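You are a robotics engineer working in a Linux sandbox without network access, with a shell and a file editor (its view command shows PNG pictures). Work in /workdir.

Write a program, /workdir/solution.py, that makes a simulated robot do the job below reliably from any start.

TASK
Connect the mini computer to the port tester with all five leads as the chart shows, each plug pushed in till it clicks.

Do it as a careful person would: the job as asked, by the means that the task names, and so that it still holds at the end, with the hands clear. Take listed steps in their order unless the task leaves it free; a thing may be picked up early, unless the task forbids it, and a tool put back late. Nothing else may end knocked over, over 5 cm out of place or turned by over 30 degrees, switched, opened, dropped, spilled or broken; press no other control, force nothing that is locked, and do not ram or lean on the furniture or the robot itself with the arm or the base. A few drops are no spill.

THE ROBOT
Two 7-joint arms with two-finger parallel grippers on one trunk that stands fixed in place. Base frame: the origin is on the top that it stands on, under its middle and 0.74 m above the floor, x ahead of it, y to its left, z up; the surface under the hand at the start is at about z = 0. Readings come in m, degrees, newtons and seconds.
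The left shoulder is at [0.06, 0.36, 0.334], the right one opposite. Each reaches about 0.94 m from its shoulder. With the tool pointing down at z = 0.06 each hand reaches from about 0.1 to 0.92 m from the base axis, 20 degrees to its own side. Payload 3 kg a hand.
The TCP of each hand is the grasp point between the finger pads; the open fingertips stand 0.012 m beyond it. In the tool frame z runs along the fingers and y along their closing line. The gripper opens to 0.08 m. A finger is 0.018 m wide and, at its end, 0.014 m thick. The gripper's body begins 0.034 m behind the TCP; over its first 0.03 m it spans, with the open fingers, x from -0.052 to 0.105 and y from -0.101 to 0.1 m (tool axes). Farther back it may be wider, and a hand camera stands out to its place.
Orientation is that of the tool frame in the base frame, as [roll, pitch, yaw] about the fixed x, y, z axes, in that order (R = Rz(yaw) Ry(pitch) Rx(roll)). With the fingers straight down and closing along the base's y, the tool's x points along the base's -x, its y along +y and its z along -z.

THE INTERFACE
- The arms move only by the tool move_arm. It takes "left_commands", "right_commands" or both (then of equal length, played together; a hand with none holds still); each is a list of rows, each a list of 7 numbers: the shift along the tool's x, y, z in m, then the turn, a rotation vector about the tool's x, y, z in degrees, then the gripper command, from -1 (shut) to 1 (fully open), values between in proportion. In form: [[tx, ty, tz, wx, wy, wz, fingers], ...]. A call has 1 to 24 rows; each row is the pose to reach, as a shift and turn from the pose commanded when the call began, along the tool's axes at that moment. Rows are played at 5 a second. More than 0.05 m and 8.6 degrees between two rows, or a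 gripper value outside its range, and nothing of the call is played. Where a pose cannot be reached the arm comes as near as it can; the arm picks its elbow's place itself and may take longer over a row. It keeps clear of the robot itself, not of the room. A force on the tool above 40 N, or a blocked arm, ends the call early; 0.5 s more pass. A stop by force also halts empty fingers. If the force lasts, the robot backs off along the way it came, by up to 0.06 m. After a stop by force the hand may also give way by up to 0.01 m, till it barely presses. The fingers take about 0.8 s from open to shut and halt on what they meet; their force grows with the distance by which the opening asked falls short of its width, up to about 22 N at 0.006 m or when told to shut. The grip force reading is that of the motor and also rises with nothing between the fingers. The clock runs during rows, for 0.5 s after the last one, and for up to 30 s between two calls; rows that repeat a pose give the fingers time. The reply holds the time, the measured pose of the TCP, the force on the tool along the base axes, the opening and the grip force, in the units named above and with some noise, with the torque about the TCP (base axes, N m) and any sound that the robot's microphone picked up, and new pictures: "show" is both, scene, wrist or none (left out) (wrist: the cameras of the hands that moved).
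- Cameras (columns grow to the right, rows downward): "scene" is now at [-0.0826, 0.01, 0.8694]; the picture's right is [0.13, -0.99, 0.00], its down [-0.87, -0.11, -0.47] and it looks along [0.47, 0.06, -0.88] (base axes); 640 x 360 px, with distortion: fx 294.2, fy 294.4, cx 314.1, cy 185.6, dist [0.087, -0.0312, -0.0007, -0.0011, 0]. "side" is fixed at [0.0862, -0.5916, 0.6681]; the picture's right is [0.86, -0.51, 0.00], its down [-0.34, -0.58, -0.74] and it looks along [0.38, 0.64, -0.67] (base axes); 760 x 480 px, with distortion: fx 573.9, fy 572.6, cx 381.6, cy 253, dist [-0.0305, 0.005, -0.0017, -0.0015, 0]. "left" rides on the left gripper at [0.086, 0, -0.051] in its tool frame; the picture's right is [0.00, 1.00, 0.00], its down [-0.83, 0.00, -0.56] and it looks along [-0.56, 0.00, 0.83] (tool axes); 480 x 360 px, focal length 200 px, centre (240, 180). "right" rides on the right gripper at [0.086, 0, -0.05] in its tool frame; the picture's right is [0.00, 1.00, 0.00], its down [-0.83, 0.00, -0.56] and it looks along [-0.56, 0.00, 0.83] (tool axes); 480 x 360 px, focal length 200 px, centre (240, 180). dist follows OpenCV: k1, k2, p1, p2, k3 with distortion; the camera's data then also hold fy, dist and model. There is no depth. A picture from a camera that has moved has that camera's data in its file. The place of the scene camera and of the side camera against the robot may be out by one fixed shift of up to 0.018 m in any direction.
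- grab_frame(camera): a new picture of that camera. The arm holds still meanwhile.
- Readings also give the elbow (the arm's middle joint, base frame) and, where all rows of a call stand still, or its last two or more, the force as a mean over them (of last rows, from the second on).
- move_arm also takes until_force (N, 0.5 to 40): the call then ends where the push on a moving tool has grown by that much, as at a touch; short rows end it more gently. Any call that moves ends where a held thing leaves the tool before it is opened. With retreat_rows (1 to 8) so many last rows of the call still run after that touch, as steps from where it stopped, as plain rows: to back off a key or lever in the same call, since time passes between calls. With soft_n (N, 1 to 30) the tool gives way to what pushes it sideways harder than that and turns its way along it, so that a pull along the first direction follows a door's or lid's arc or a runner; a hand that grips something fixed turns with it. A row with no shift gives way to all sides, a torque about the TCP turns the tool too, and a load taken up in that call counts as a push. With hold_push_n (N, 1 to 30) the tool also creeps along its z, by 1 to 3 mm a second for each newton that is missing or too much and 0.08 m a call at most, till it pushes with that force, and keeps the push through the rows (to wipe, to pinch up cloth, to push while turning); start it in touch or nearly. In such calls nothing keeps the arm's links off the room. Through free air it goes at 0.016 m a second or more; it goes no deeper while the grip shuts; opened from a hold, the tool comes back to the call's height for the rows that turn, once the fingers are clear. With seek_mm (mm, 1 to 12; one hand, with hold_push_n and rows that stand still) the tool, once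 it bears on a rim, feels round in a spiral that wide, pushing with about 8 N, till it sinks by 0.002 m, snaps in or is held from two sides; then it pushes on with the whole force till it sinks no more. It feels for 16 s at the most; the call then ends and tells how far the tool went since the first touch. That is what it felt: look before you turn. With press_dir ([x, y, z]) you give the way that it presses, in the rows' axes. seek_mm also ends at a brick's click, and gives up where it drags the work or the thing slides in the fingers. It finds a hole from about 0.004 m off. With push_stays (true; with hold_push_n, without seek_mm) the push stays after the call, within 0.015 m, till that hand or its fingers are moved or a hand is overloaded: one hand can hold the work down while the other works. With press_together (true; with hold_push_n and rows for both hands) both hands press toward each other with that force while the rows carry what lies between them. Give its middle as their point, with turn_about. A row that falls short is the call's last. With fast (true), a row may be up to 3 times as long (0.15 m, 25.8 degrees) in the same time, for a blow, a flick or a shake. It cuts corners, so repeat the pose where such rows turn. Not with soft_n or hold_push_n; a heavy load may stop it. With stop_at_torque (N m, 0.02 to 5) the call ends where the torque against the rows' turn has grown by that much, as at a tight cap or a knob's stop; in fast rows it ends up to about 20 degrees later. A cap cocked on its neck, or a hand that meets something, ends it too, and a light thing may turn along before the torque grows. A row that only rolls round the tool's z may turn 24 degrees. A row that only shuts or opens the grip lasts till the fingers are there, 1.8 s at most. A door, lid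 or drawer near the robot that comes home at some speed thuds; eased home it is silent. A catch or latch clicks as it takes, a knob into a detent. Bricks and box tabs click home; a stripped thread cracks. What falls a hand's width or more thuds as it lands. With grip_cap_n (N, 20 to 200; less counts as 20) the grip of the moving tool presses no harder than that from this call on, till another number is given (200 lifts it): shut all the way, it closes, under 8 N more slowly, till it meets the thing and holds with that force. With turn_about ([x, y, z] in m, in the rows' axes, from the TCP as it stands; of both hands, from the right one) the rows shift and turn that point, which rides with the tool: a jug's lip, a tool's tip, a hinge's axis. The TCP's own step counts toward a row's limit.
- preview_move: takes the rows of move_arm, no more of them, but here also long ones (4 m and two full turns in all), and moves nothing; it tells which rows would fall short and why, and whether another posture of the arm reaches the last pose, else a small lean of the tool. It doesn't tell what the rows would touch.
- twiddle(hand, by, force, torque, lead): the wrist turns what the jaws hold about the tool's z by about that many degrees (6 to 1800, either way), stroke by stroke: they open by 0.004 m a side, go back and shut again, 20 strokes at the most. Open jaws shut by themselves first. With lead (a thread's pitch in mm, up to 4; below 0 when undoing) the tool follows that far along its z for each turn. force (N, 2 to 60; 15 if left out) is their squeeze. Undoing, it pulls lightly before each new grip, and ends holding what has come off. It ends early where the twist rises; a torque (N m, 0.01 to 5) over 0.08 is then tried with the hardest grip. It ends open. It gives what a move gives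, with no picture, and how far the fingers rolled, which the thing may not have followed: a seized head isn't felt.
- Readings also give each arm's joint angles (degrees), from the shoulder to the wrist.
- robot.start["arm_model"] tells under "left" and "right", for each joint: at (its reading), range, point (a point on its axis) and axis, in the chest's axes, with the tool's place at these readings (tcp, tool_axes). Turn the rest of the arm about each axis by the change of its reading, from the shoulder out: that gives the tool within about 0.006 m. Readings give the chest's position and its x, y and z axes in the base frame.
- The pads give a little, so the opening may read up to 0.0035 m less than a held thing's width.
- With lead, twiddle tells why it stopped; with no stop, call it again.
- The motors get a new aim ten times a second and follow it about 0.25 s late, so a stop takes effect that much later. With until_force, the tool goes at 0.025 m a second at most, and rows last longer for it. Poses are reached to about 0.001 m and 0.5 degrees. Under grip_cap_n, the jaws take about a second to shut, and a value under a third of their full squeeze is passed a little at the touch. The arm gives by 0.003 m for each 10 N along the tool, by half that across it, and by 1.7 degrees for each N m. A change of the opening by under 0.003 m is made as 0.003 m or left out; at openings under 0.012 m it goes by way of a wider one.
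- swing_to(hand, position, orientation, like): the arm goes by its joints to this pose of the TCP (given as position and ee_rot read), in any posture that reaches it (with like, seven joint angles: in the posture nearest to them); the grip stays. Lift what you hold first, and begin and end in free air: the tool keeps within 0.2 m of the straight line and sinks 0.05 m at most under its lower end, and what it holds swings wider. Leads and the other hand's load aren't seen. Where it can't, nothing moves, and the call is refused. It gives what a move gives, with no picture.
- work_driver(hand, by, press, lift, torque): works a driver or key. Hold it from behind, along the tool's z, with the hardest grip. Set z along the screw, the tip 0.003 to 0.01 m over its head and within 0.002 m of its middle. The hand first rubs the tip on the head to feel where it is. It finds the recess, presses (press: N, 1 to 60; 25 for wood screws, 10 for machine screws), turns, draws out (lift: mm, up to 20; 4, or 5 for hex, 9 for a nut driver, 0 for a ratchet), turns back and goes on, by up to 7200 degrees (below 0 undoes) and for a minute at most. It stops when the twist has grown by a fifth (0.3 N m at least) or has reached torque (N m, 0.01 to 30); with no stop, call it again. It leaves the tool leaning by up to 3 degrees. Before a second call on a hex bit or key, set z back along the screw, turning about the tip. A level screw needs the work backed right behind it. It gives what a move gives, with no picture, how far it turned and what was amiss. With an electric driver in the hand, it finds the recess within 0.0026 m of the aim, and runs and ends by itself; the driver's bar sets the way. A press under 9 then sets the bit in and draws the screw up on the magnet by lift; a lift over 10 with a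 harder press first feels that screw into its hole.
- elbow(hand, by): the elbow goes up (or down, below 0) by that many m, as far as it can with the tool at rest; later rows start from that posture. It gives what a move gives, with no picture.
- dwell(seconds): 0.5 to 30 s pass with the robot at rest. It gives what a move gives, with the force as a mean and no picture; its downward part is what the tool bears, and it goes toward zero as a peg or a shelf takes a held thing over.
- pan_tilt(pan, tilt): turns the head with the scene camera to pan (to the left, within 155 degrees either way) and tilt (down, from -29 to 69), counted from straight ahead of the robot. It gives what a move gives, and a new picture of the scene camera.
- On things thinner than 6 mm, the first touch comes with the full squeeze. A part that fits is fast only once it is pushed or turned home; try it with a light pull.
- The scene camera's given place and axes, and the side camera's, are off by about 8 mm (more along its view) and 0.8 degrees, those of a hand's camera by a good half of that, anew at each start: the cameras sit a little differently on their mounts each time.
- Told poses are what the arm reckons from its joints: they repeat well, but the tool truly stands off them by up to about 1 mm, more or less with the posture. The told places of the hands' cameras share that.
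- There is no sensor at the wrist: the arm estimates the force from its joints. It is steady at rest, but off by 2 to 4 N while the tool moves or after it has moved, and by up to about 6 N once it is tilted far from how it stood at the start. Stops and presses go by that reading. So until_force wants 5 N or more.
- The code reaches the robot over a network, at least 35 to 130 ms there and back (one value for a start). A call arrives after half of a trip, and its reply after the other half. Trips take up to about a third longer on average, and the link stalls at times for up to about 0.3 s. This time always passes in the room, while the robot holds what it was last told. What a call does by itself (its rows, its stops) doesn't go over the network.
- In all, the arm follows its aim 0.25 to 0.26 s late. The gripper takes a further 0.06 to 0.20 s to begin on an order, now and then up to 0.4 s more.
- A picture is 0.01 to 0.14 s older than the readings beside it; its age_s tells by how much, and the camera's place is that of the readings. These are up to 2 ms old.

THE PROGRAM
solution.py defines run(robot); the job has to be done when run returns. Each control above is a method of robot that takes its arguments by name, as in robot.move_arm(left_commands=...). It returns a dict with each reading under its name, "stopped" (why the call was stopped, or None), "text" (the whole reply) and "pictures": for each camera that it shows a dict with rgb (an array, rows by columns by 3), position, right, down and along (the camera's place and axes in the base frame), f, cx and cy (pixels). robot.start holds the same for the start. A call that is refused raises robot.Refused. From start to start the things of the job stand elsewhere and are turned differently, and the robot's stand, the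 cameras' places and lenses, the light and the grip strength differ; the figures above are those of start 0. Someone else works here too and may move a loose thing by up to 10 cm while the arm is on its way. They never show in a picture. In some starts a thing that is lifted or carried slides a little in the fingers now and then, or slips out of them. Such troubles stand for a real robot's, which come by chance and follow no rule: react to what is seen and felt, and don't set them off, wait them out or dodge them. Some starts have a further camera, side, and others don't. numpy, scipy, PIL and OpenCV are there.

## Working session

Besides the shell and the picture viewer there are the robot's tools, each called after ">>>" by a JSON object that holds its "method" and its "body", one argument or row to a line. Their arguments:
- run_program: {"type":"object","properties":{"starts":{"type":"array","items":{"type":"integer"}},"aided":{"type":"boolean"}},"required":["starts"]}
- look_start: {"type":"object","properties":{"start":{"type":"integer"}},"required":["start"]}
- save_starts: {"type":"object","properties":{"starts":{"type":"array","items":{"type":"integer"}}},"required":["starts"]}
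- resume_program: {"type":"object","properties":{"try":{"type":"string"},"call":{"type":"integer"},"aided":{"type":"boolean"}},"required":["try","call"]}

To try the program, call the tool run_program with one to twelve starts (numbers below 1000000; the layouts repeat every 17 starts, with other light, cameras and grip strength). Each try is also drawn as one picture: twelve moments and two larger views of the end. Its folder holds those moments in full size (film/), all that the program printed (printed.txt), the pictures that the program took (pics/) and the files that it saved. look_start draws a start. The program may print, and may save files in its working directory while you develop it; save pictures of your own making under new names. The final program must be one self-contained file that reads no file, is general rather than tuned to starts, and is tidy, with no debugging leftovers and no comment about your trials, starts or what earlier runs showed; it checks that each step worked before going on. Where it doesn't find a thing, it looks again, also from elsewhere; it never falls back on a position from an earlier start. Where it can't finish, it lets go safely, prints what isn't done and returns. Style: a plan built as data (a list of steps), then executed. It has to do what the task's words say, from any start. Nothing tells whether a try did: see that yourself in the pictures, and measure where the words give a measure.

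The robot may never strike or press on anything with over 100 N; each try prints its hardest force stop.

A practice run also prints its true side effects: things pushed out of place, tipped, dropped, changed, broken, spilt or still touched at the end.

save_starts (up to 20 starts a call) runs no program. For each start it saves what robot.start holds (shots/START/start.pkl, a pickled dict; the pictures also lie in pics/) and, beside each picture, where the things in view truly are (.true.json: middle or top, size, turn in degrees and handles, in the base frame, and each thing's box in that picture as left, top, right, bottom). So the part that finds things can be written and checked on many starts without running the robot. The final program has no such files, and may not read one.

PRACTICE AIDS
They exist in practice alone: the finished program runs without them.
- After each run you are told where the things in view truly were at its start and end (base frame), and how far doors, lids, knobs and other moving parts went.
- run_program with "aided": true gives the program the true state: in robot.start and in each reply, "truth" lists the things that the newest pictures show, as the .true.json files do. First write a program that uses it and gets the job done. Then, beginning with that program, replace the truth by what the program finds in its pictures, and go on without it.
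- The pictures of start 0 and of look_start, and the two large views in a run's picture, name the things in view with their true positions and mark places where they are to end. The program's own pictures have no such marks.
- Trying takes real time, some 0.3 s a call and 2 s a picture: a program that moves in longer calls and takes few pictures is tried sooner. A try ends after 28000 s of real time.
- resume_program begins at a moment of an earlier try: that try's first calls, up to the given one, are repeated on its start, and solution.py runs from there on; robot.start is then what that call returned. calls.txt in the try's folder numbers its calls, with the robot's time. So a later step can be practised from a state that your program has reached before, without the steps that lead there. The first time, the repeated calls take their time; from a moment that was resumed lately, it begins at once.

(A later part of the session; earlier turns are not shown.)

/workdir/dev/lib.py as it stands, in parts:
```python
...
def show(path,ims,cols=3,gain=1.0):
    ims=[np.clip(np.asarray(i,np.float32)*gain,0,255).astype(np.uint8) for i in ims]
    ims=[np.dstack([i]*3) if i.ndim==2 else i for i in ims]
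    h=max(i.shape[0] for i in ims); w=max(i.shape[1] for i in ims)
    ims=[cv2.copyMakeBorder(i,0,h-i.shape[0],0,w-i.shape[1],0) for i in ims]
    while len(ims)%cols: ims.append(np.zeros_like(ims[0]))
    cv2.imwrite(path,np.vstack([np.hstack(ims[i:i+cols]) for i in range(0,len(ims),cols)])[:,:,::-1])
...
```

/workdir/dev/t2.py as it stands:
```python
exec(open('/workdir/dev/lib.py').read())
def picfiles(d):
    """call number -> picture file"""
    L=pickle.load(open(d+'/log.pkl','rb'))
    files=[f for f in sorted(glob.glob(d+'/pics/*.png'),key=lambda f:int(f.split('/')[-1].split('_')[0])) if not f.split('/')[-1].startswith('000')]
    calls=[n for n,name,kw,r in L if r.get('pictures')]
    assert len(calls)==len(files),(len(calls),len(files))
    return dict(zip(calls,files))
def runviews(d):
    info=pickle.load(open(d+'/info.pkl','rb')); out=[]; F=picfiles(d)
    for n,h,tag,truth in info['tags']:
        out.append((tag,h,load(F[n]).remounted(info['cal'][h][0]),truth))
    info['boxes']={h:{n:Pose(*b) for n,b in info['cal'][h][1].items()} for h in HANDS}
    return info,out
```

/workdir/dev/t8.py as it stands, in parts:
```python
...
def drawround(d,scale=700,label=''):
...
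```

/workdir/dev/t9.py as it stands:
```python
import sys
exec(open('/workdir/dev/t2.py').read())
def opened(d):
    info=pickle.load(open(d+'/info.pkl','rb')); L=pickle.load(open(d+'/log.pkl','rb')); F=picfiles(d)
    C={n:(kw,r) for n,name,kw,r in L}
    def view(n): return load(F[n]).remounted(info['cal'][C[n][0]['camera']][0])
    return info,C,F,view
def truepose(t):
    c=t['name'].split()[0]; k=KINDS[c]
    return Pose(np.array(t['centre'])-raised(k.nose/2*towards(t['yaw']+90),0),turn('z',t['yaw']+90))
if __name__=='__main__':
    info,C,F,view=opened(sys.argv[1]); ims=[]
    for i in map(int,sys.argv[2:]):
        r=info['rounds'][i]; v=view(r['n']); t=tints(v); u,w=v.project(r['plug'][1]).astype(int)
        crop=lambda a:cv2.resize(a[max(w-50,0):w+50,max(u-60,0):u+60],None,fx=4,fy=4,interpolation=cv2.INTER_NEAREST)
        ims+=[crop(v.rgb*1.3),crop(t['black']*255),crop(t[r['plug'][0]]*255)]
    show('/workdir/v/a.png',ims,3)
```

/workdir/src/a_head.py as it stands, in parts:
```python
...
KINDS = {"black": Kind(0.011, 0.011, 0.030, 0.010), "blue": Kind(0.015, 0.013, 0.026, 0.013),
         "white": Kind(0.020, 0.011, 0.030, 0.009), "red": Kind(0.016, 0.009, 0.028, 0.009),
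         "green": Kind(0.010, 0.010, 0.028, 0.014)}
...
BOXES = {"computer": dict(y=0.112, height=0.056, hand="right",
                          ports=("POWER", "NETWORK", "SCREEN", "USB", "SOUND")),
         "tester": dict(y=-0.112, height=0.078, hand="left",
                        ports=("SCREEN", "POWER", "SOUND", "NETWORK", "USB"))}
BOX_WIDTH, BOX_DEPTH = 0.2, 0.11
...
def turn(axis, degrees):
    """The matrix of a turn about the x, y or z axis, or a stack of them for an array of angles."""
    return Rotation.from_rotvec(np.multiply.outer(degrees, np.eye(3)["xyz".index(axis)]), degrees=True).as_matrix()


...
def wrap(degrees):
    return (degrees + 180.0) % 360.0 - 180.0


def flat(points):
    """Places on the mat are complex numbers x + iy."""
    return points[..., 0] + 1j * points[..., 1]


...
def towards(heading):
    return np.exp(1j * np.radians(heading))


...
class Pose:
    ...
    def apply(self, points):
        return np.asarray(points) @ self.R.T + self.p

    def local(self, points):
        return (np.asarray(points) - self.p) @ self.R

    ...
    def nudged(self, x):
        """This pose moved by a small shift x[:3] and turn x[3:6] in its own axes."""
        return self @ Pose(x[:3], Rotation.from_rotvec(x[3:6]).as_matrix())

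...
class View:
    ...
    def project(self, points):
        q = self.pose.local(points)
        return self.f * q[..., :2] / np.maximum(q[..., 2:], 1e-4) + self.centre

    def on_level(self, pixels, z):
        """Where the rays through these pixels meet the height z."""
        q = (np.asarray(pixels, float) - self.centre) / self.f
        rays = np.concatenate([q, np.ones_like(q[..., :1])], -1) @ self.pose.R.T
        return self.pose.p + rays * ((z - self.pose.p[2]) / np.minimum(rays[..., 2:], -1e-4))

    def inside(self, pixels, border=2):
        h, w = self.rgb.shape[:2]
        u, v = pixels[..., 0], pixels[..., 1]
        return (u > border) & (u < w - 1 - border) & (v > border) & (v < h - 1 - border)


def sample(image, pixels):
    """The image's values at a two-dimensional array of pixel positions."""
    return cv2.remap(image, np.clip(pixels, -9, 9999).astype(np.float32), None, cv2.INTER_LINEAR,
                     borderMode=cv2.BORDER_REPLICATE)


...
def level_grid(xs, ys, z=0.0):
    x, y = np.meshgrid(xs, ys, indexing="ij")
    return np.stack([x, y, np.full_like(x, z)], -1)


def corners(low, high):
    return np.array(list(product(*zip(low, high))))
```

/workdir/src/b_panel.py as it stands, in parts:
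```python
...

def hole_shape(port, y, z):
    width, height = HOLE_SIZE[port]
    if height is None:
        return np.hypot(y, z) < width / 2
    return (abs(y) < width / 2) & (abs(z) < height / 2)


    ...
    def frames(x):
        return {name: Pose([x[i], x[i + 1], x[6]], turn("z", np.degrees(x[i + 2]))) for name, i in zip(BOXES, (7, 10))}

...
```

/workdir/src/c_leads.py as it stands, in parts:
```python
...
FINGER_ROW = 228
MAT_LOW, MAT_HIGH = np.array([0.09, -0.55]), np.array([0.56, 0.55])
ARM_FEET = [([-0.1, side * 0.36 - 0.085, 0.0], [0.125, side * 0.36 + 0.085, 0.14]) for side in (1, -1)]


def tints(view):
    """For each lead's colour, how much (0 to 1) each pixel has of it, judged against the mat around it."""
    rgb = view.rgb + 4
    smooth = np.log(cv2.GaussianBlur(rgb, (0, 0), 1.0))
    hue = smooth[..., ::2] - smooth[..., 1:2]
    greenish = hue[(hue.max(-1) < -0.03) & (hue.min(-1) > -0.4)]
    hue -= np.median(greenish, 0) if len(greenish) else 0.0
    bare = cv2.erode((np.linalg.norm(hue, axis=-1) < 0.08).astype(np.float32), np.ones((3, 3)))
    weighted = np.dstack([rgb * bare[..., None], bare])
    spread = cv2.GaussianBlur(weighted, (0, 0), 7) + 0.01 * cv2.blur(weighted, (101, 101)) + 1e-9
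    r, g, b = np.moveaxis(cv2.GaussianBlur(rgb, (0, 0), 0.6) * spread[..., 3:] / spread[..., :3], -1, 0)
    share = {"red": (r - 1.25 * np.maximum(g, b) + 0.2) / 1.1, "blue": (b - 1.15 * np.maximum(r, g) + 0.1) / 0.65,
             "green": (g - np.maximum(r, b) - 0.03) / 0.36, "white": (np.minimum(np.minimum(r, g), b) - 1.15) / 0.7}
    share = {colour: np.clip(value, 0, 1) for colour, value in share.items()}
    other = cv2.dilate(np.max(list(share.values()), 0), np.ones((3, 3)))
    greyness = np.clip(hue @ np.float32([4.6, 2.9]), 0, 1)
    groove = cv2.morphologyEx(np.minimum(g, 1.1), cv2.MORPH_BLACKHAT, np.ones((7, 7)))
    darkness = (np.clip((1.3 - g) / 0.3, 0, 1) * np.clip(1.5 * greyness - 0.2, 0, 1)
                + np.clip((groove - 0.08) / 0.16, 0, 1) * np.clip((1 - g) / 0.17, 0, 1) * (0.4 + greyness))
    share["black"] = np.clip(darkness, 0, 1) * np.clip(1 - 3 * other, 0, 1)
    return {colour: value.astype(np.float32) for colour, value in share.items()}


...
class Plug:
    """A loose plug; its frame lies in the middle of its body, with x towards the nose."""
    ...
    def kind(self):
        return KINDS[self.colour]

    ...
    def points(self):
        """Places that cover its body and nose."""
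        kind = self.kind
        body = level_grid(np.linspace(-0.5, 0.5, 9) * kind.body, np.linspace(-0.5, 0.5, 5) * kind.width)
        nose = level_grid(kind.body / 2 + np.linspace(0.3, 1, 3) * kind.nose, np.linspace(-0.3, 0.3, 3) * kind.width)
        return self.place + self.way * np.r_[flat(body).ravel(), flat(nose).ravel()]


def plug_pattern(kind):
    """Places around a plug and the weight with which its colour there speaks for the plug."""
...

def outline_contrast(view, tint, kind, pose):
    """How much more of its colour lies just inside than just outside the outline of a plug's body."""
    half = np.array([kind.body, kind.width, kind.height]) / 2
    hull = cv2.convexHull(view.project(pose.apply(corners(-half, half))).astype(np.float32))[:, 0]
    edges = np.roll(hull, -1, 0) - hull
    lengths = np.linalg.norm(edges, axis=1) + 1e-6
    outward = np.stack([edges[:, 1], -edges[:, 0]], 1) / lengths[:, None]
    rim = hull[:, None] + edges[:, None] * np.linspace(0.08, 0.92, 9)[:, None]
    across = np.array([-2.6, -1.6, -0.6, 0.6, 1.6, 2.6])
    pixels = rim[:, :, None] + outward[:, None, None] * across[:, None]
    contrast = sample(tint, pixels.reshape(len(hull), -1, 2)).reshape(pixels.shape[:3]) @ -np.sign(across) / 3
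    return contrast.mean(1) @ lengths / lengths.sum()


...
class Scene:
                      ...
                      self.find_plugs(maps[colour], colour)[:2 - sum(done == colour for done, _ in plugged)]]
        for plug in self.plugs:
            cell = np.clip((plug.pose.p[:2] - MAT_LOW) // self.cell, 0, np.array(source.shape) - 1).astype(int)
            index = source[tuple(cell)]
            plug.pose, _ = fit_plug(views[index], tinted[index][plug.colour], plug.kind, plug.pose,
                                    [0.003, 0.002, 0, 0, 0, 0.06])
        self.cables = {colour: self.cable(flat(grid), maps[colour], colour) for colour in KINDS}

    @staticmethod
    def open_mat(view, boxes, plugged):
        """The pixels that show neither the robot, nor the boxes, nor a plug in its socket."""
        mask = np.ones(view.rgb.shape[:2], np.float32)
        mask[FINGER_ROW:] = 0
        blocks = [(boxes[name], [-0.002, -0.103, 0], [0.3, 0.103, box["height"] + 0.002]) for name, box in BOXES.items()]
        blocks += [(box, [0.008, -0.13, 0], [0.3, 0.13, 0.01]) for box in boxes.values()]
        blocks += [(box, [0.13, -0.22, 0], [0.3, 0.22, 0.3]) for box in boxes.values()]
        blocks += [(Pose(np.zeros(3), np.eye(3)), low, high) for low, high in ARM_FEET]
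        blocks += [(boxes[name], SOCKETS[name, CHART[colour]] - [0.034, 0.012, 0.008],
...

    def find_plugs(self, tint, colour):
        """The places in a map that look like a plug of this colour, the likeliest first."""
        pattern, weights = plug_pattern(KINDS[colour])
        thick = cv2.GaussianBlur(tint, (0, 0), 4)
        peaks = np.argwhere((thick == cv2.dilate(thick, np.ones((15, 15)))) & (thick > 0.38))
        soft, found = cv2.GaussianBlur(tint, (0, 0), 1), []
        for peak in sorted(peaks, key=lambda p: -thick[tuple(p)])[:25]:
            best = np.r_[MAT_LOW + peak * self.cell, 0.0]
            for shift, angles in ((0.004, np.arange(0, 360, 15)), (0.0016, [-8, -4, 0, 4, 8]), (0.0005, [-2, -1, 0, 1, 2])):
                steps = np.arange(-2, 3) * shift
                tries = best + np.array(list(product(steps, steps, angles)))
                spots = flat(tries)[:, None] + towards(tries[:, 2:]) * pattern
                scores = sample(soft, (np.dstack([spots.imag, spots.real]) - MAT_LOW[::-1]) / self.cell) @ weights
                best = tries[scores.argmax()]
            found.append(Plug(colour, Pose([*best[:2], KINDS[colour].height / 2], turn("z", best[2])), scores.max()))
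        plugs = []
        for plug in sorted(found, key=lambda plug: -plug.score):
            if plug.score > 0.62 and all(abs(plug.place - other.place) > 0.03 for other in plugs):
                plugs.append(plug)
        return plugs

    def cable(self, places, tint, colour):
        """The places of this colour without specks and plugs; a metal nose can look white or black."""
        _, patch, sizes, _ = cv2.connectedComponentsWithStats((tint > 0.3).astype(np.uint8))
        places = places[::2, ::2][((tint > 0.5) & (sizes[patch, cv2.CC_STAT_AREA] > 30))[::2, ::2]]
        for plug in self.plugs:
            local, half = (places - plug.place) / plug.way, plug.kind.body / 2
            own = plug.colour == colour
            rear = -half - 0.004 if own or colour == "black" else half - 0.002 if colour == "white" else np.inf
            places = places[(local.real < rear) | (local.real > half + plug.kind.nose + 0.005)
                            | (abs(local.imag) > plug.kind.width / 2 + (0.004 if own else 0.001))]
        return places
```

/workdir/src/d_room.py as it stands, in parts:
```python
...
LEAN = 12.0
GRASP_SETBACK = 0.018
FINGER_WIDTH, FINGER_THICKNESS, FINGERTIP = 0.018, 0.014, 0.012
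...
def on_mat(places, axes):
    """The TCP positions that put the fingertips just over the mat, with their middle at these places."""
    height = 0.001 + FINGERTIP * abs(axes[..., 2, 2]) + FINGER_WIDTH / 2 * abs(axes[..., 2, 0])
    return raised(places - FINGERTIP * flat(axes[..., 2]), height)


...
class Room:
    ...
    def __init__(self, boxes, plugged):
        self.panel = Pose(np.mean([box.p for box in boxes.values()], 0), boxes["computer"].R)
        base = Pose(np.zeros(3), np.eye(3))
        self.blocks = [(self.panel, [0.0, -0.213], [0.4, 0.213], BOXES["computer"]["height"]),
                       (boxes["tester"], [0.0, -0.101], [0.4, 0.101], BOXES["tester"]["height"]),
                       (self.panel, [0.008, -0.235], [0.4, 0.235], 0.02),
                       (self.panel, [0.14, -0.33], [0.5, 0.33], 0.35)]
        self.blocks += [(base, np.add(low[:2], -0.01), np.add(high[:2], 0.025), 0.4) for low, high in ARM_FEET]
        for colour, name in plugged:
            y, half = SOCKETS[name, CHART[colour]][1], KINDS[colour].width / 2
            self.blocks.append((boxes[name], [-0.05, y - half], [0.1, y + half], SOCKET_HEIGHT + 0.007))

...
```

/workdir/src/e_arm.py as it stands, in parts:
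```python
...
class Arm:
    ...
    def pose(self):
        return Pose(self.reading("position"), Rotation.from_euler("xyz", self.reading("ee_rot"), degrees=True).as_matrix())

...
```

```bash
cd /workdir; cp -r src /tmp/src_008; python - <<'E'
import re
p='src/c_leads.py'; s=open(p).read()
s=s.replace('''MAT_LOW, MAT_HIGH = np.array([0.09, -0.55]), np.array([0.56, 0.55])
ARM_FEET = [([-0.1, side * 0.36 - 0.085, 0.0], [0.125, side * 0.36 + 0.085, 0.14]) for side in (1, -1)]
''','''MAT_NEAR, MAT_HALF_WIDTH = 0.09, 0.58
CELL, CABLE_THICKNESS = 0.001, 0.004
ARM_FEET = [([-0.1, side * 0.36 - 0.09, 0.0], [0.135, side * 0.36 + 0.09, 0.14]) for side in (1, -1)]
DOUBTFUL_SCORE, SURE_SCORE = 0.4, 0.65
''')
s=s.replace("other = cv2.dilate(np.max(list(share.values()), 0), np.ones((3, 3)))","other = cv2.dilate(np.max(list(share.values()), 0), disc(2))")
s=s.replace('''def tints(view):''','''def disc(radius):
    return (np.hypot(*np.mgrid[-radius:radius + 1, -radius:radius + 1]) < radius + 0.5).astype(np.uint8)


def tints(view):''')
a=s.index('def outline_contrast'); b=s.index('    @staticmethod\n    def open_mat')
s=s[:a]+'''def body_corners(kind):
    half = np.array([kind.body, kind.width, kind.height]) / 2
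    return corners(-half, half)


def nose_corners(kind):
    return corners([kind.body / 2, -0.4 * kind.width, -0.4 * kind.height],
                   [kind.body / 2 + kind.nose, 0.4 * kind.width, 0.4 * kind.height])


def outline_contrast(view, tint, points):
    """How much more of a colour lies just inside than just outside the outline of these points."""
    hull = cv2.convexHull(view.project(points).astype(np.float32))[:, 0]
    edges = np.roll(hull, -1, 0) - hull
    lengths = np.linalg.norm(edges, axis=1) + 1e-6
    outward = np.stack([edges[:, 1], -edges[:, 0]], 1) / lengths[:, None]
    rim = hull[:, None] + edges[:, None] * np.linspace(0.08, 0.92, 9)[:, None]
    across = np.array([-2.6, -1.6, -0.6, 0.6, 1.6, 2.6])
    pixels = rim[:, :, None] + outward[:, None, None] * across[:, None]
    contrast = sample(tint, pixels.reshape(len(hull), -1, 2)).reshape(pixels.shape[:3]) @ -np.sign(across) / 3
    return contrast.mean(1) @ lengths / lengths.sum()


def fit_plug(view, tint, plug, leeway):
    """The pose near a plug's whose outline fits best; `leeway` is the likely error in each shift and turn.

    The shaded sides of a white plug hardly look white, so its top alone may give the outline."""
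    body, fits = body_corners(plug.kind), []
    for shape in [body] + [body[body[:, 2] > 0]] * (plug.colour == "white"):
        def merit(x):
            return outline_contrast(view, tint, plug.pose.nudged(x * leeway).apply(shape)) - 0.01 * x @ x

        x = np.zeros(6)
        for size in (0.8, 0.8, 0.4, 0.4, 0.2, 0.2, 0.1, 0.05):
            for axis in np.eye(6)[np.flatnonzero(leeway)]:
                x = max((x + k * size * axis for k in (0, -1, 1, -2, 2)), key=merit)
        fits.append((merit(x), plug.pose.nudged(x * leeway)))
    return max(fits, key=lambda fit: fit[0])[1]


class Scene:
    """The loose plugs and, for each lead, places on its cable, as seen in some views."""

    def __init__(self, views, boxes, plugged):
        middle = panel_of(boxes).p
        self.origin = np.array([MAT_NEAR, middle[1] - MAT_HALF_WIDTH])
        grid = level_grid(*map(np.arange, self.origin, middle[:2] + [BOX_DEPTH, MAT_HALF_WIDTH], [CELL] * 2), CABLE_THICKNESS)
        maps = {colour: np.zeros(grid.shape[:2], np.float32) for colour in KINDS}
        nearest = np.full(grid.shape[:2], np.inf)
        source, tinted = np.zeros(grid.shape[:2], int), [tints(view) for view in views]
        for index, view in enumerate(views):
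            pixels, offset = view.project(grid), grid - view.pose.p
            coarseness = np.linalg.norm(offset, axis=-1) ** 3 / offset[..., 2] ** 2
            better = (sample(self.open_mat(view, boxes, plugged), pixels) > 0.5) & (coarseness < nearest)
            better &= view.inside(pixels) & (coarseness < 1.5)
            nearest[better], source[better] = coarseness[better], index
            for colour, tint in tinted[index].items():
                maps[colour][better] = sample(tint, pixels)[better]
        self.plugs = [plug for colour in KINDS for plug in
                      self.find_plugs(maps[colour], colour)[:2 - sum(done == colour for done, _ in plugged)]]
        for plug in self.plugs:
            index = source[tuple(np.clip(self.cells(plug.pose.p), 0, np.array(source.shape) - 1))]
            plug.pose = fit_plug(views[index], tinted[index][plug.colour], plug, [0.003, 0.002, 0, 0, 0, 0.06])
            self.erase(maps, plug, views[index])
        self.cables = {colour: self.cable(flat(grid), tint) for colour, tint in maps.items()}

    def cells(self, points):
        return np.round((points[..., :2] - self.origin) / CELL).astype(np.int32)

'''+s[b:]
a=s.index('    def find_plugs')
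s=s[:a]+'''    def find_plugs(self, tint, colour):
        """The places in a map that look like a plug of this colour, the likeliest first."""
        pattern, weights = plug_pattern(KINDS[colour])
        thick, soft, found = cv2.GaussianBlur(tint, (0, 0), 4), cv2.GaussianBlur(tint, (0, 0), 1), []
        while thick.max() > 0.38 and len(found) < 30:
            row, col = np.unravel_index(thick.argmax(), thick.shape)
            cv2.circle(thick, (int(col), int(row)), 12, 0, -1)
            best = np.r_[self.origin + np.array([row, col]) * CELL, 0.0]
            for shift, angles in ((0.004, np.arange(0, 360, 15)), (0.0016, [-8, -4, 0, 4, 8]), (0.0005, [-2, -1, 0, 1, 2])):
                steps = np.arange(-2, 3) * shift
                tries = best + np.array(list(product(steps, steps, angles)))
                spots = flat(tries)[:, None] + towards(tries[:, 2:]) * pattern
                scores = sample(soft, (np.dstack([spots.imag, spots.real]) - self.origin[::-1]) / CELL) @ weights
                best = tries[scores.argmax()]
            found.append(Plug(colour, Pose([*best[:2], KINDS[colour].height / 2], turn("z", best[2])), scores.max()))
        plugs = []
        for plug in sorted(found, key=lambda plug: -plug.score):
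            if plug.score > DOUBTFUL_SCORE and all(abs(plug.place - other.place) > 0.03 for other in plugs):
                plugs.append(plug)
        return plugs

    def erase(self, maps, plug, view):
        """Take a plug out of the maps; its shaded sides can look black, and its metal nose white too."""
        body, nose = body_corners(plug.kind), nose_corners(plug.kind)
        for colour, shape, rim in ((plug.colour, np.r_[body, nose], 4), ("black", np.r_[body, nose], 3), ("white", nose, 4)):
            hidden = self.cells(view.on_level(view.project(plug.pose.apply(shape)), CABLE_THICKNESS))
            outline = cv2.convexHull(np.ascontiguousarray(hidden[:, ::-1]))
            cv2.fillConvexPoly(maps[colour], outline, 0)
            cv2.polylines(maps[colour], [outline], True, 0, 2 * rim)

    @staticmethod
    def cable(places, tint):
        """The places that have a colour, without specks and thin shadows."""
        solid = cv2.morphologyEx((tint > 0.3).astype(np.uint8), cv2.MORPH_OPEN, np.ones((3, 3)))
        _, patch, sizes, _ = cv2.connectedComponentsWithStats(solid)
        return places[::2, ::2][((tint > 0.5) & (solid > 0) & (sizes[patch, cv2.CC_STAT_AREA] > 40))[::2, ::2]]
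'''
open(p,'w').write(s)

p='src/b_panel.py'; s=open(p).read()
s=s.replace('''def hole_shape(''','''def panel_of(boxes):
    """The frame midway between the two boxes' frames."""
    return Pose(np.mean([box.p for box in boxes.values()], 0), boxes["computer"].R)


def hole_shape(''')
open(p,'w').write(s)

p='src/d_room.py'; s=open(p).read()
s=s.replace("GRASP_SETBACK = 0.018","GRASP_SETBACK = 0.02")
s=s.replace('''put the fingertips just over the mat, with their middle at these places."""
    height = 0.001 + FINGERTIP''','''put the fingertips on the mat, with their middle at these places."""
    height = FINGERTIP''')
s=s.replace('''        self.panel = Pose(np.mean([box.p for box in boxes.values()], 0), boxes["computer"].R)
        base = Pose(np.zeros(3), np.eye(3))
        self.blocks = [(self.panel, [0.0, -0.213], [0.4, 0.213], BOXES["computer"]["height"]),
                       (boxes["tester"], [0.0, -0.101], [0.4, 0.101], BOXES["tester"]["height"]),
                       (self.panel, [0.008, -0.235], [0.4, 0.235], 0.02),
                       (self.panel, [0.14, -0.33], [0.5, 0.33], 0.35)]
        self.blocks += [(base, np.add(low[:2], -0.01), np.add(high[:2], 0.025), 0.4) for low, high in ARM_FEET]
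''','''        panel, base = panel_of(boxes), Pose(np.zeros(3), np.eye(3))
        self.blocks = [(panel, [0.0, -0.213], [0.4, 0.213], BOXES["computer"]["height"]),
                       (boxes["tester"], [0.0, -0.101], [0.4, 0.101], BOXES["tester"]["height"]),
                       (panel, [0.008, -0.235], [0.4, 0.235], 0.02),
                       (panel, [0.14, -0.33], [0.5, 0.33], 0.35),
                       (panel, [-1.0, MAT_HALF_WIDTH], [1.0, 1.0], 1.0)]
        self.blocks += [(base, np.add(low[:2], -0.005), np.add(high[:2], 0.015), 0.4) for low, high in ARM_FEET]
''')
open(p,'w').write(s)
E
cat > dev/t12.py <<'E'
# replay the scenes of recorded rounds with the present vision; compare with truth
import sys
__name__='x'
exec(open('/workdir/dev/t8.py').read()); exec(open('/workdir/dev/t9.py').read())
def scenes(d,sel=None):
    info,C,F,view=opened(d); R=info['rounds']; plugged=set()
    for i,r in enumerate(R):
        if 'plugged' in r: plugged=set(r['plugged'])
        ns=[]
        for k in sorted((k for k in F if k<=r['n']),reverse=True):
            z=view(k).pose.p[2]
            if z<0.25 and ns: break
            ns.append(k)
            if len(ns)>=8: break
        hand=BOXES[r['box']]['hand']; boxes={n:Pose(*b) for n,b in info['cal'][hand][1].items()}
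        if sel is None or i in sel: yield i,r,[view(k) for k in ns[:3][::-1]],boxes,set(plugged),C[r['n']][1].get('truth',[])
        if r['steps'] and r['steps'][0][0]=='pick_up': plugged.add((r['plug'][0],r['box']))
if sys.argv[0].endswith('t12.py'):
    E=[]
    for d in sys.argv[1:]:
        for i,r,vs,boxes,plugged,truth in scenes(d):
            sc=Scene(vs,boxes,plugged)
            low=[(p.colour,round(float(p.score),2)) for p in sc.plugs if p.score<0.8]
            if len(sc.plugs)+len(plugged)!=10 or low: print(d[-2:],i,len(sc.plugs)+len(plugged),low)
            if vs[-1].pose.p[2]>0.25: continue
            ps=[p for p in sc.plugs if p.colour==r['plug'][0] and abs(p.place-flat(r['plug'][1]))<0.02]
            T=[t for t in truth if t['name']==r['plug'][0]+' plug']
            if ps and T:
                t=min(T,key=lambda t:np.linalg.norm(t['centre']-r['plug'][1])); tp=truepose(t); p=ps[0]
                E.append((p.colour,*(tp.local(p.pose.p)[:2]*1000),wrap(p.pose.heading-tp.heading)))
    for c in KINDS:
        e=np.array([x[1:] for x in E if x[0]==c]); print(c,'along',e[:,0].round(0),'\n  lat',e[:,1].round(0),'\n  head',e[:,2].round(0))
E
time python dev/t12.py runs/008_start{1,5,7,9,10,15}
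```

```text
t7 6 10 [('black', 0.72)]
t7 16 10 [('black', 0.71)]
t7 17 10 [('black', 0.65)]
t7 18 10 [('black', 0.56), ('red', 0.62)]
t7 19 10 [('black', 0.58)]
t7 20 10 [('black', 0.6)]
t7 23 10 [('black', 0.77)]
t7 25 10 [('black', 0.51)]
t7 26 10 [('black', 0.56)]
t7 27 10 [('black', 0.59), ('red', 0.63)]
t7 28 10 [('black', 0.59)]
t7 29 10 [('black', 0.61)]
t7 30 10 [('black', 0.55), ('red', 0.75), ('red', 0.61)]
t7 31 10 [('black', 0.58)]
t7 32 10 [('black', 0.6)]
t9 0 10 [('black', 0.78)]
15 0 10 [('blue', 0.67), ('red', 0.58)]
15 1 10 [('blue', 0.75), ('blue', 0.66), ('red', 0.58)]
15 2 10 [('blue', 0.66), ('red', 0.56)]
black along [ 4.  3.  5.  1.  1.  1.  1.  1.  0.  5.  0.  0.  0. -0. -1. -1. -0.  0. -1.  3.  1.  2. -1.  0. -0. -1.  1. -1.] 
  lat [-1.  0. -0. -2. -2. -1. -1. -1. -1. -2. -0.  0.  0.  0. -0. -1. -0. -0. -0. -2. -2.  2.  2.  1.  1. -2. -1. -1.] 
  head [-1.  0. -1. -1. -1.  0.  0.  0. -2. -1. -1. -1. -1.  1.  2.  1.  1.  0.  0. -1. -1.  0.  0. -1. -1.  0.  1. -0.]
blue along [ 0. -0. -1.  1. -1. -0. -0. -1.  1.  1.  1.  1. -1.] 
  lat [-1. -2.  0. -2. -1. -1.  1.  1.  2.  2. -0. -0. -2.] 
  head [ 1.  1. -0. -1. -1. -1.  0. -0. -1. -1. -1.  0. -0.]
white along [-0.  0.  0.  0.  0.  1.  1. -0. -0.  0. -0. -0. -0. -1. -1. -0.  0.  0. -1.  1.  1.  1. -0.  1.  1. -0. -1.  2.  1. -0. -0.  0.  2. -0.  1.  1.] 
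  lat [-1. -1. -0. -1. -2. -1. -1. -1. -0. -1. -0. -2. -1. -2. -2. -1. -1. -1. -2. -2. -2. -2. -2. -2. -1. -2. -3. -2. -2.  1.  1.  1.  2. -2. -2. -1.] 
  head [ 0. -1. -0. -1.  2.  1. -0.  0.  0. -0.  0. -1. -0. -1.  0.  1. -0.  1.  0.  0. -0. -1. -0.  0.  0. -0.  0.  0. -1. -0.  1.  1. -0. -0. -0. -0.]
red along [0. 1. 1. 1. 0. 2. 2. 1. 1. 1. 0. 0. 2.] 
  lat [ 0. -2. -1.  1.  0. -1. -1. -1. -1.  2.  1. -2. -1.] 
  head [ 0.  0. -0.  0.  1.  0.  0.  1. -0. -0. -0. -1.  0.]
green along [-0.  1.  1.  1.  0.  2. -0.  0.  1.  2.  1.  2.  1. -0.  0.] 
  lat [-2. -3. -2.  0.  0. -1. -2.  1.  2. -0. -1. -1. -1. -1. -1.] 
  head [ 0. -1.  1.  0.  1. -0. -0. -0. -1. -0.  0. -0. -1. -1.  0.]
real	1m13.876s
user	1m13.799s
sys	0m3.553s
```

```bash
cd /workdir; cat > dev/t10.py <<'E'
exec(open('/workdir/dev/t12.py').read())
ims=[]
for d,sel in (('runs/008_start15',[0]),('runs/008_start7',[13,18,21,30]),('runs/008_start5',[10])):
    for i,r,vs,boxes,plugged,truth in scenes(d,sel):
        sc=Scene(vs,boxes,plugged); print([v.pose.p.round(2) for v in vs])
        q=dict(r,cables=sc.cables,plugs=[(p.colour,p.pose.p,p.pose.heading,p.score) for p in sc.plugs],steps=[])
        ims.append(drawround(q,750,'#%d'%i))
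show('v/a.png',ims,2)
E
python dev/t10.py
```

```text
[array([0.38, 0.3 , 0.28]), array([ 0.38, -0.3 ,  0.28]), array([0.33, 0.19, 0.14])]
[array([ 0.34, -0.21,  0.33]), array([0.34, 0.2 , 0.33]), array([ 0.21, -0.07,  0.15])]
[array([0.28, 0.27, 0.28]), array([ 0.28, -0.  ,  0.28]), array([0.23, 0.22, 0.14])]
[array([0.34, 0.2 , 0.33]), array([ 0.34, -0.2 ,  0.32]), array([ 0.18, -0.07,  0.15])]
[array([ 0.28, -0.27,  0.28]), array([ 0.28, -0.  ,  0.28]), array([0.24, 0.12, 0.14])]
[array([ 0.33, -0.2 ,  0.34]), array([0.33, 0.2 , 0.34]), array([0.37, 0.11, 0.14])]
```

View /workdir/v/a.png

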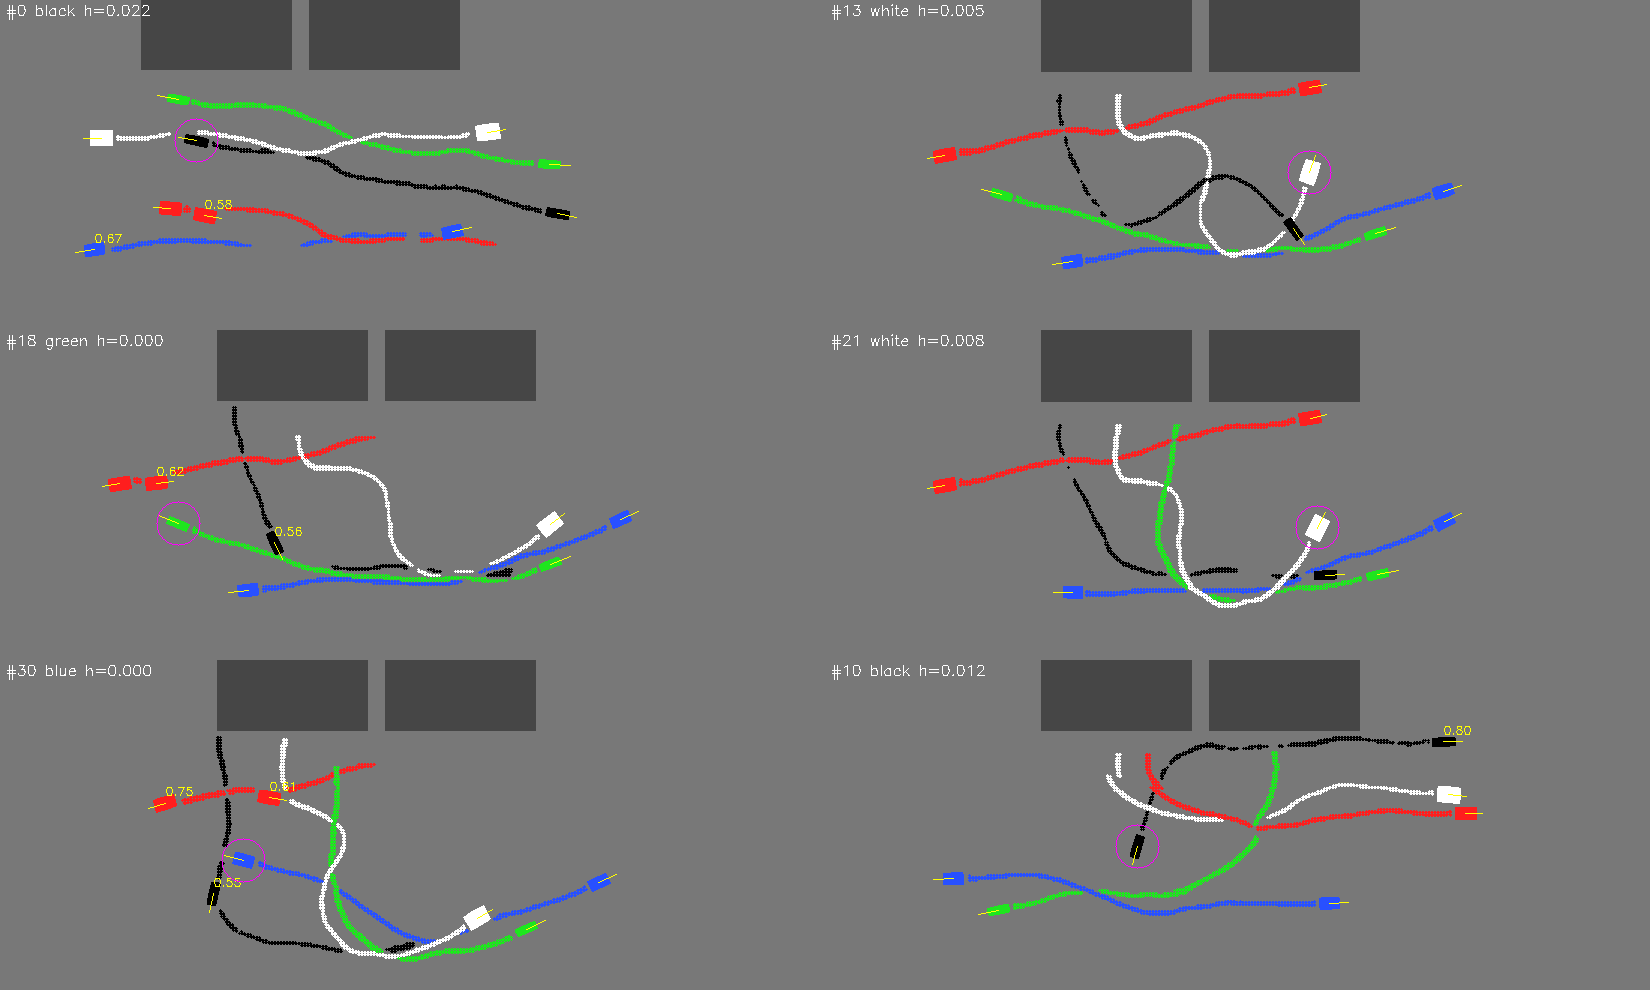

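```bash
cd /workdir; cat > dev/t13.py <<'E'
# true versus false plug scores in survey pairs; caches maps
exec(open('/workdir/dev/t12.py').read())
import os
def collect(ds):
    out=[]
    for d in ds:
        info,C,F,view=opened(d); R=info['rounds']; plugged=set(); last=0
        for i,r in enumerate(R):
            if 'plugged' in r: plugged=set(r['plugged'])
            ks=[k for k in sorted(F) if last<k<=r['n'] and view(k).pose.p[2]>0.31][-2:]; last=r['n']
            hand=BOXES[r['box']]['hand']; boxes={n:Pose(*b) for n,b in info['cal'][hand][1].items()}
            if len(ks)==2 and (i%2==0 or d.endswith('7')):
                T=[t for k in ks for t in C[k][1].get('truth',[]) if t['name'].endswith('plug') and t['centre'][2]<0.02]
                out.append((d[-2:],i,[view(k) for k in ks],boxes,set(plugged),T))
            if r['steps'] and r['steps'][0][0]=='pick_up': plugged.add((r['plug'][0],r['box']))
    return out
def evaluate(D):
    res={c:([],[]) for c in KINDS}; old=Scene.find_plugs
    for d,i,vs,boxes,plugged,T in D:
        def fp(self,tint,colour):
            ps=old(self,tint,colour); ts=[truepose(t) for t in T if t['name']==colour+' plug']
            for p in ps:
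                good=any(abs(p.place-flat(t.p))<0.012 and abs(wrap(p.pose.heading-t.heading))<25 for t in ts)
                res[colour][0 if good else 1].append((round(float(p.score),2),d+'#%d'%i))
            for t in ts:
                if not any(abs(p.place-flat(t.p))<0.012 and abs(wrap(p.pose.heading-t.heading))<25 for p in ps): res[colour][0].append((0,d+'#%d'%i))
            return []
        Scene.find_plugs=fp
        Scene(vs,boxes,plugged)
    Scene.find_plugs=old
    for c,(g,b) in res.items(): print(c,'median',np.median([x[0] for x in g]),'true',sorted(set(g))[:9],'\n   false',sorted(b)[::-1][:6])
if sys.argv[0].endswith('t13.py'):
    evaluate(collect(sys.argv[1:]))
E
cat > dev/t10.py <<'E'
exec(open('/workdir/dev/t13.py').read())
D=collect(['runs/008_start%d'%k for k in (1,5,7,9,10)])
DOUBTFUL_SCORE=0.1
evaluate(D)
def plug_pattern(kind):
    half, side, span = kind.body / 2, kind.width / 2, np.linspace
    parts = [(span(0.002 - half, half - 0.002, 9), [0.0015 - side, side - 0.0015], 0.9),
             (span(0.002 - half, half - 0.002, 9), [-side/3,side/3], 0.2),
             (span(-half, half, 7), [-side - 0.005, side + 0.005], -0.8),
             (span(half + kind.nose, half + kind.nose + 0.015, 5) + 0.004, span(-0.002, 0.002, 3), -0.5),
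             (span(half + 0.004, half + kind.nose, 3), [-side, 0.0, side], -0.2),
             (span(-half - 0.022, -half - 0.004, 6), [-0.001, 0.001], 0.25),
             (span(-half - 0.014, -half - 0.006, 3), [-0.008, 0.008], -0.25)]
    places = [flat(level_grid(xs, ys)).ravel() for xs, ys, _ in parts]
    return np.concatenate(places), np.concatenate([np.full(len(p), part[2] / len(p)) for p, part in zip(places, parts)])
evaluate(D)
E
time python dev/t10.py
```

```text
black median 0.87 true [(0, 't7#18'), (0, 't7#23'), (0, 't7#24'), (0, 't7#25'), (0, 't7#26'), (0, 't7#29'), (0, 't7#30'), (0, 't7#31'), (0.5, 't7#19')] 
   false [(0.71, 't5#24'), (0.69, 't5#26'), (0.69, 't5#22'), (0.68, 't9#16'), (0.67, '10#12'), (0.66, 't5#4')]
blue median 1.22 true [(1.18, 't1#0'), (1.18, 't1#4'), (1.18, 't1#6'), (1.18, 't7#29'), (1.19, 't7#11'), (1.19, 't7#12'), (1.19, 't7#14'), (1.19, 't7#15'), (1.19, 't7#17')] 
   false [(0.81, 't1#20'), (0.74, 't7#32'), (0.71, 't9#20'), (0.71, 't1#16'), (0.71, 't1#16'), (0.7, 't9#18')]
white median 1.22 true [(1.14, 't1#2'), (1.16, 't7#7'), (1.17, '10#0'), (1.17, 't1#0'), (1.17, 't9#2'), (1.18, 't1#4'), (1.18, 't5#4'), (1.18, 't9#0'), (1.19, '10#12')] 
   false [(0.66, 't1#20'), (0.65, 't1#6'), (0.65, 't1#6'), (0.64, 't1#20'), (0.62, 't1#16'), (0.62, 't1#14')]
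red median 1.22 true [(1.16, 't1#12'), (1.16, 't1#16'), (1.17, 't1#14'), (1.17, 't5#18'), (1.18, 't1#18'), (1.18, 't5#0'), (1.18, 't5#10'), (1.18, 't5#14'), (1.18, 't5#16')] 
   false [(0.67, 't9#18'), (0.66, 't1#20'), (0.66, '10#8'), (0.66, '10#14'), (0.66, '10#12'), (0.65, 't9#18')]
green median 1.26 true [(1.21, 't1#10'), (1.22, '10#2'), (1.22, 't1#0'), (1.22, 't1#10'), (1.22, 't1#2'), (1.22, 't1#4'), (1.22, 't1#8'), (1.22, 't5#2'), (1.22, 't5#8')] 
   false [(1.12, 't1#20'), (1.07, 't5#14'), (1.06, 't9#10'), (1.04, 't9#18'), (1.03, 't9#20'), (1.03, 't5#16')]
black median 0.85 true [(0, 't7#18'), (0, 't7#23'), (0, 't7#24'), (0, 't7#25'), (0, 't7#26'), (0, 't7#30'), (0, 't9#0'), (0.45, 't7#19'), (0.55, 't7#27')] 
   false [(0.79, 't9#0'), (0.6, 't5#24'), (0.59, 't5#26'), (0.59, 't5#22'), (0.57, 't7#8'), (0.57, 't7#13')]
blue median 1.22 true [(1.15, 't7#29'), (1.16, 't1#0'), (1.16, 't1#6'), (1.18, 't1#4'), (1.18, 't7#14'), (1.18, 't7#15'), (1.18, 't7#17'), (1.18, 't7#25'), (1.19, 't1#10')] 
   false [(0.68, 't1#20'), (0.64, 't9#20'), (0.63, 't9#18'), (0.63, 't7#32'), (0.63, 't1#16'), (0.63, '10#14')]
white median 1.21 true [(1.13, 't1#2'), (1.13, 't9#2'), (1.14, '10#0'), (1.15, 't1#0'), (1.15, 't1#4'), (1.15, 't9#0'), (1.16, '10#12'), (1.16, '10#14'), (1.16, '10#2')] 
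   false [(0.6, 't1#6'), (0.6, 't1#20'), (0.59, 't7#32'), (0.58, 't1#6'), (0.58, 't1#16'), (0.57, 't7#32')]
red median 1.21 true [(1.13, 't1#16'), (1.14, 't1#12'), (1.14, 't1#14'), (1.14, 't1#18'), (1.15, 't1#6'), (1.15, 't5#10'), (1.15, 't5#18'), (1.16, 't1#10'), (1.16, 't5#0')] 
   false [(0.62, '10#14'), (0.61, '10#8'), (0.61, '10#12'), (0.6, 't9#18'), (0.6, 't5#26'), (0.6, 't5#26')]
green median 1.24 true [(1.19, 't5#2'), (1.2, '10#2'), (1.2, 't1#10'), (1.2, 't1#2'), (1.2, 't1#8'), (1.2, 't5#8'), (1.2, 't9#0'), (1.2, 't9#6'), (1.21, 't1#10')] 
   false [(1.0, 't1#20'), (0.94, 't5#14'), (0.93, 't5#16'), (0.91, 't9#10'), (0.88, 't9#18'), (0.87, 't1#14')]
real	1m9.798s
user	1m9.325s
sys	0m3.904s
```

```bash
cd /workdir; cat > dev/t10.py <<'E'
exec(open('/workdir/dev/t13.py').read())
D=collect(['runs/008_start%d'%k for k in (7,9)])
ims=[]
for d,i,vs,boxes,plugged,T in D:
    if (d,i) in (('t7',6),('t7',18),('t7',23),('t7',25),('t7',30),('t9',0)):
        ts=[truepose(t) for t in T if t['name']=='black plug']; t=min(ts,key=lambda t:t.p[1]) if d=='t7' else max(ts,key=lambda t:t.p[1])
        v=min(vs,key=lambda v:np.linalg.norm(v.pose.p-t.p)); u,w=v.project(t.p).astype(int)
        crop=lambda a:cv2.resize(a[max(w-22,0):w+22,max(u-32,0):u+32],None,fx=6,fy=6,interpolation=cv2.INTER_NEAREST)
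        ims+=[crop(v.rgb*1.4),crop(tints(v)['black']*255)]
show('v/a.png',ims,4)
E
python dev/t10.py
```

```text
(no output)
```

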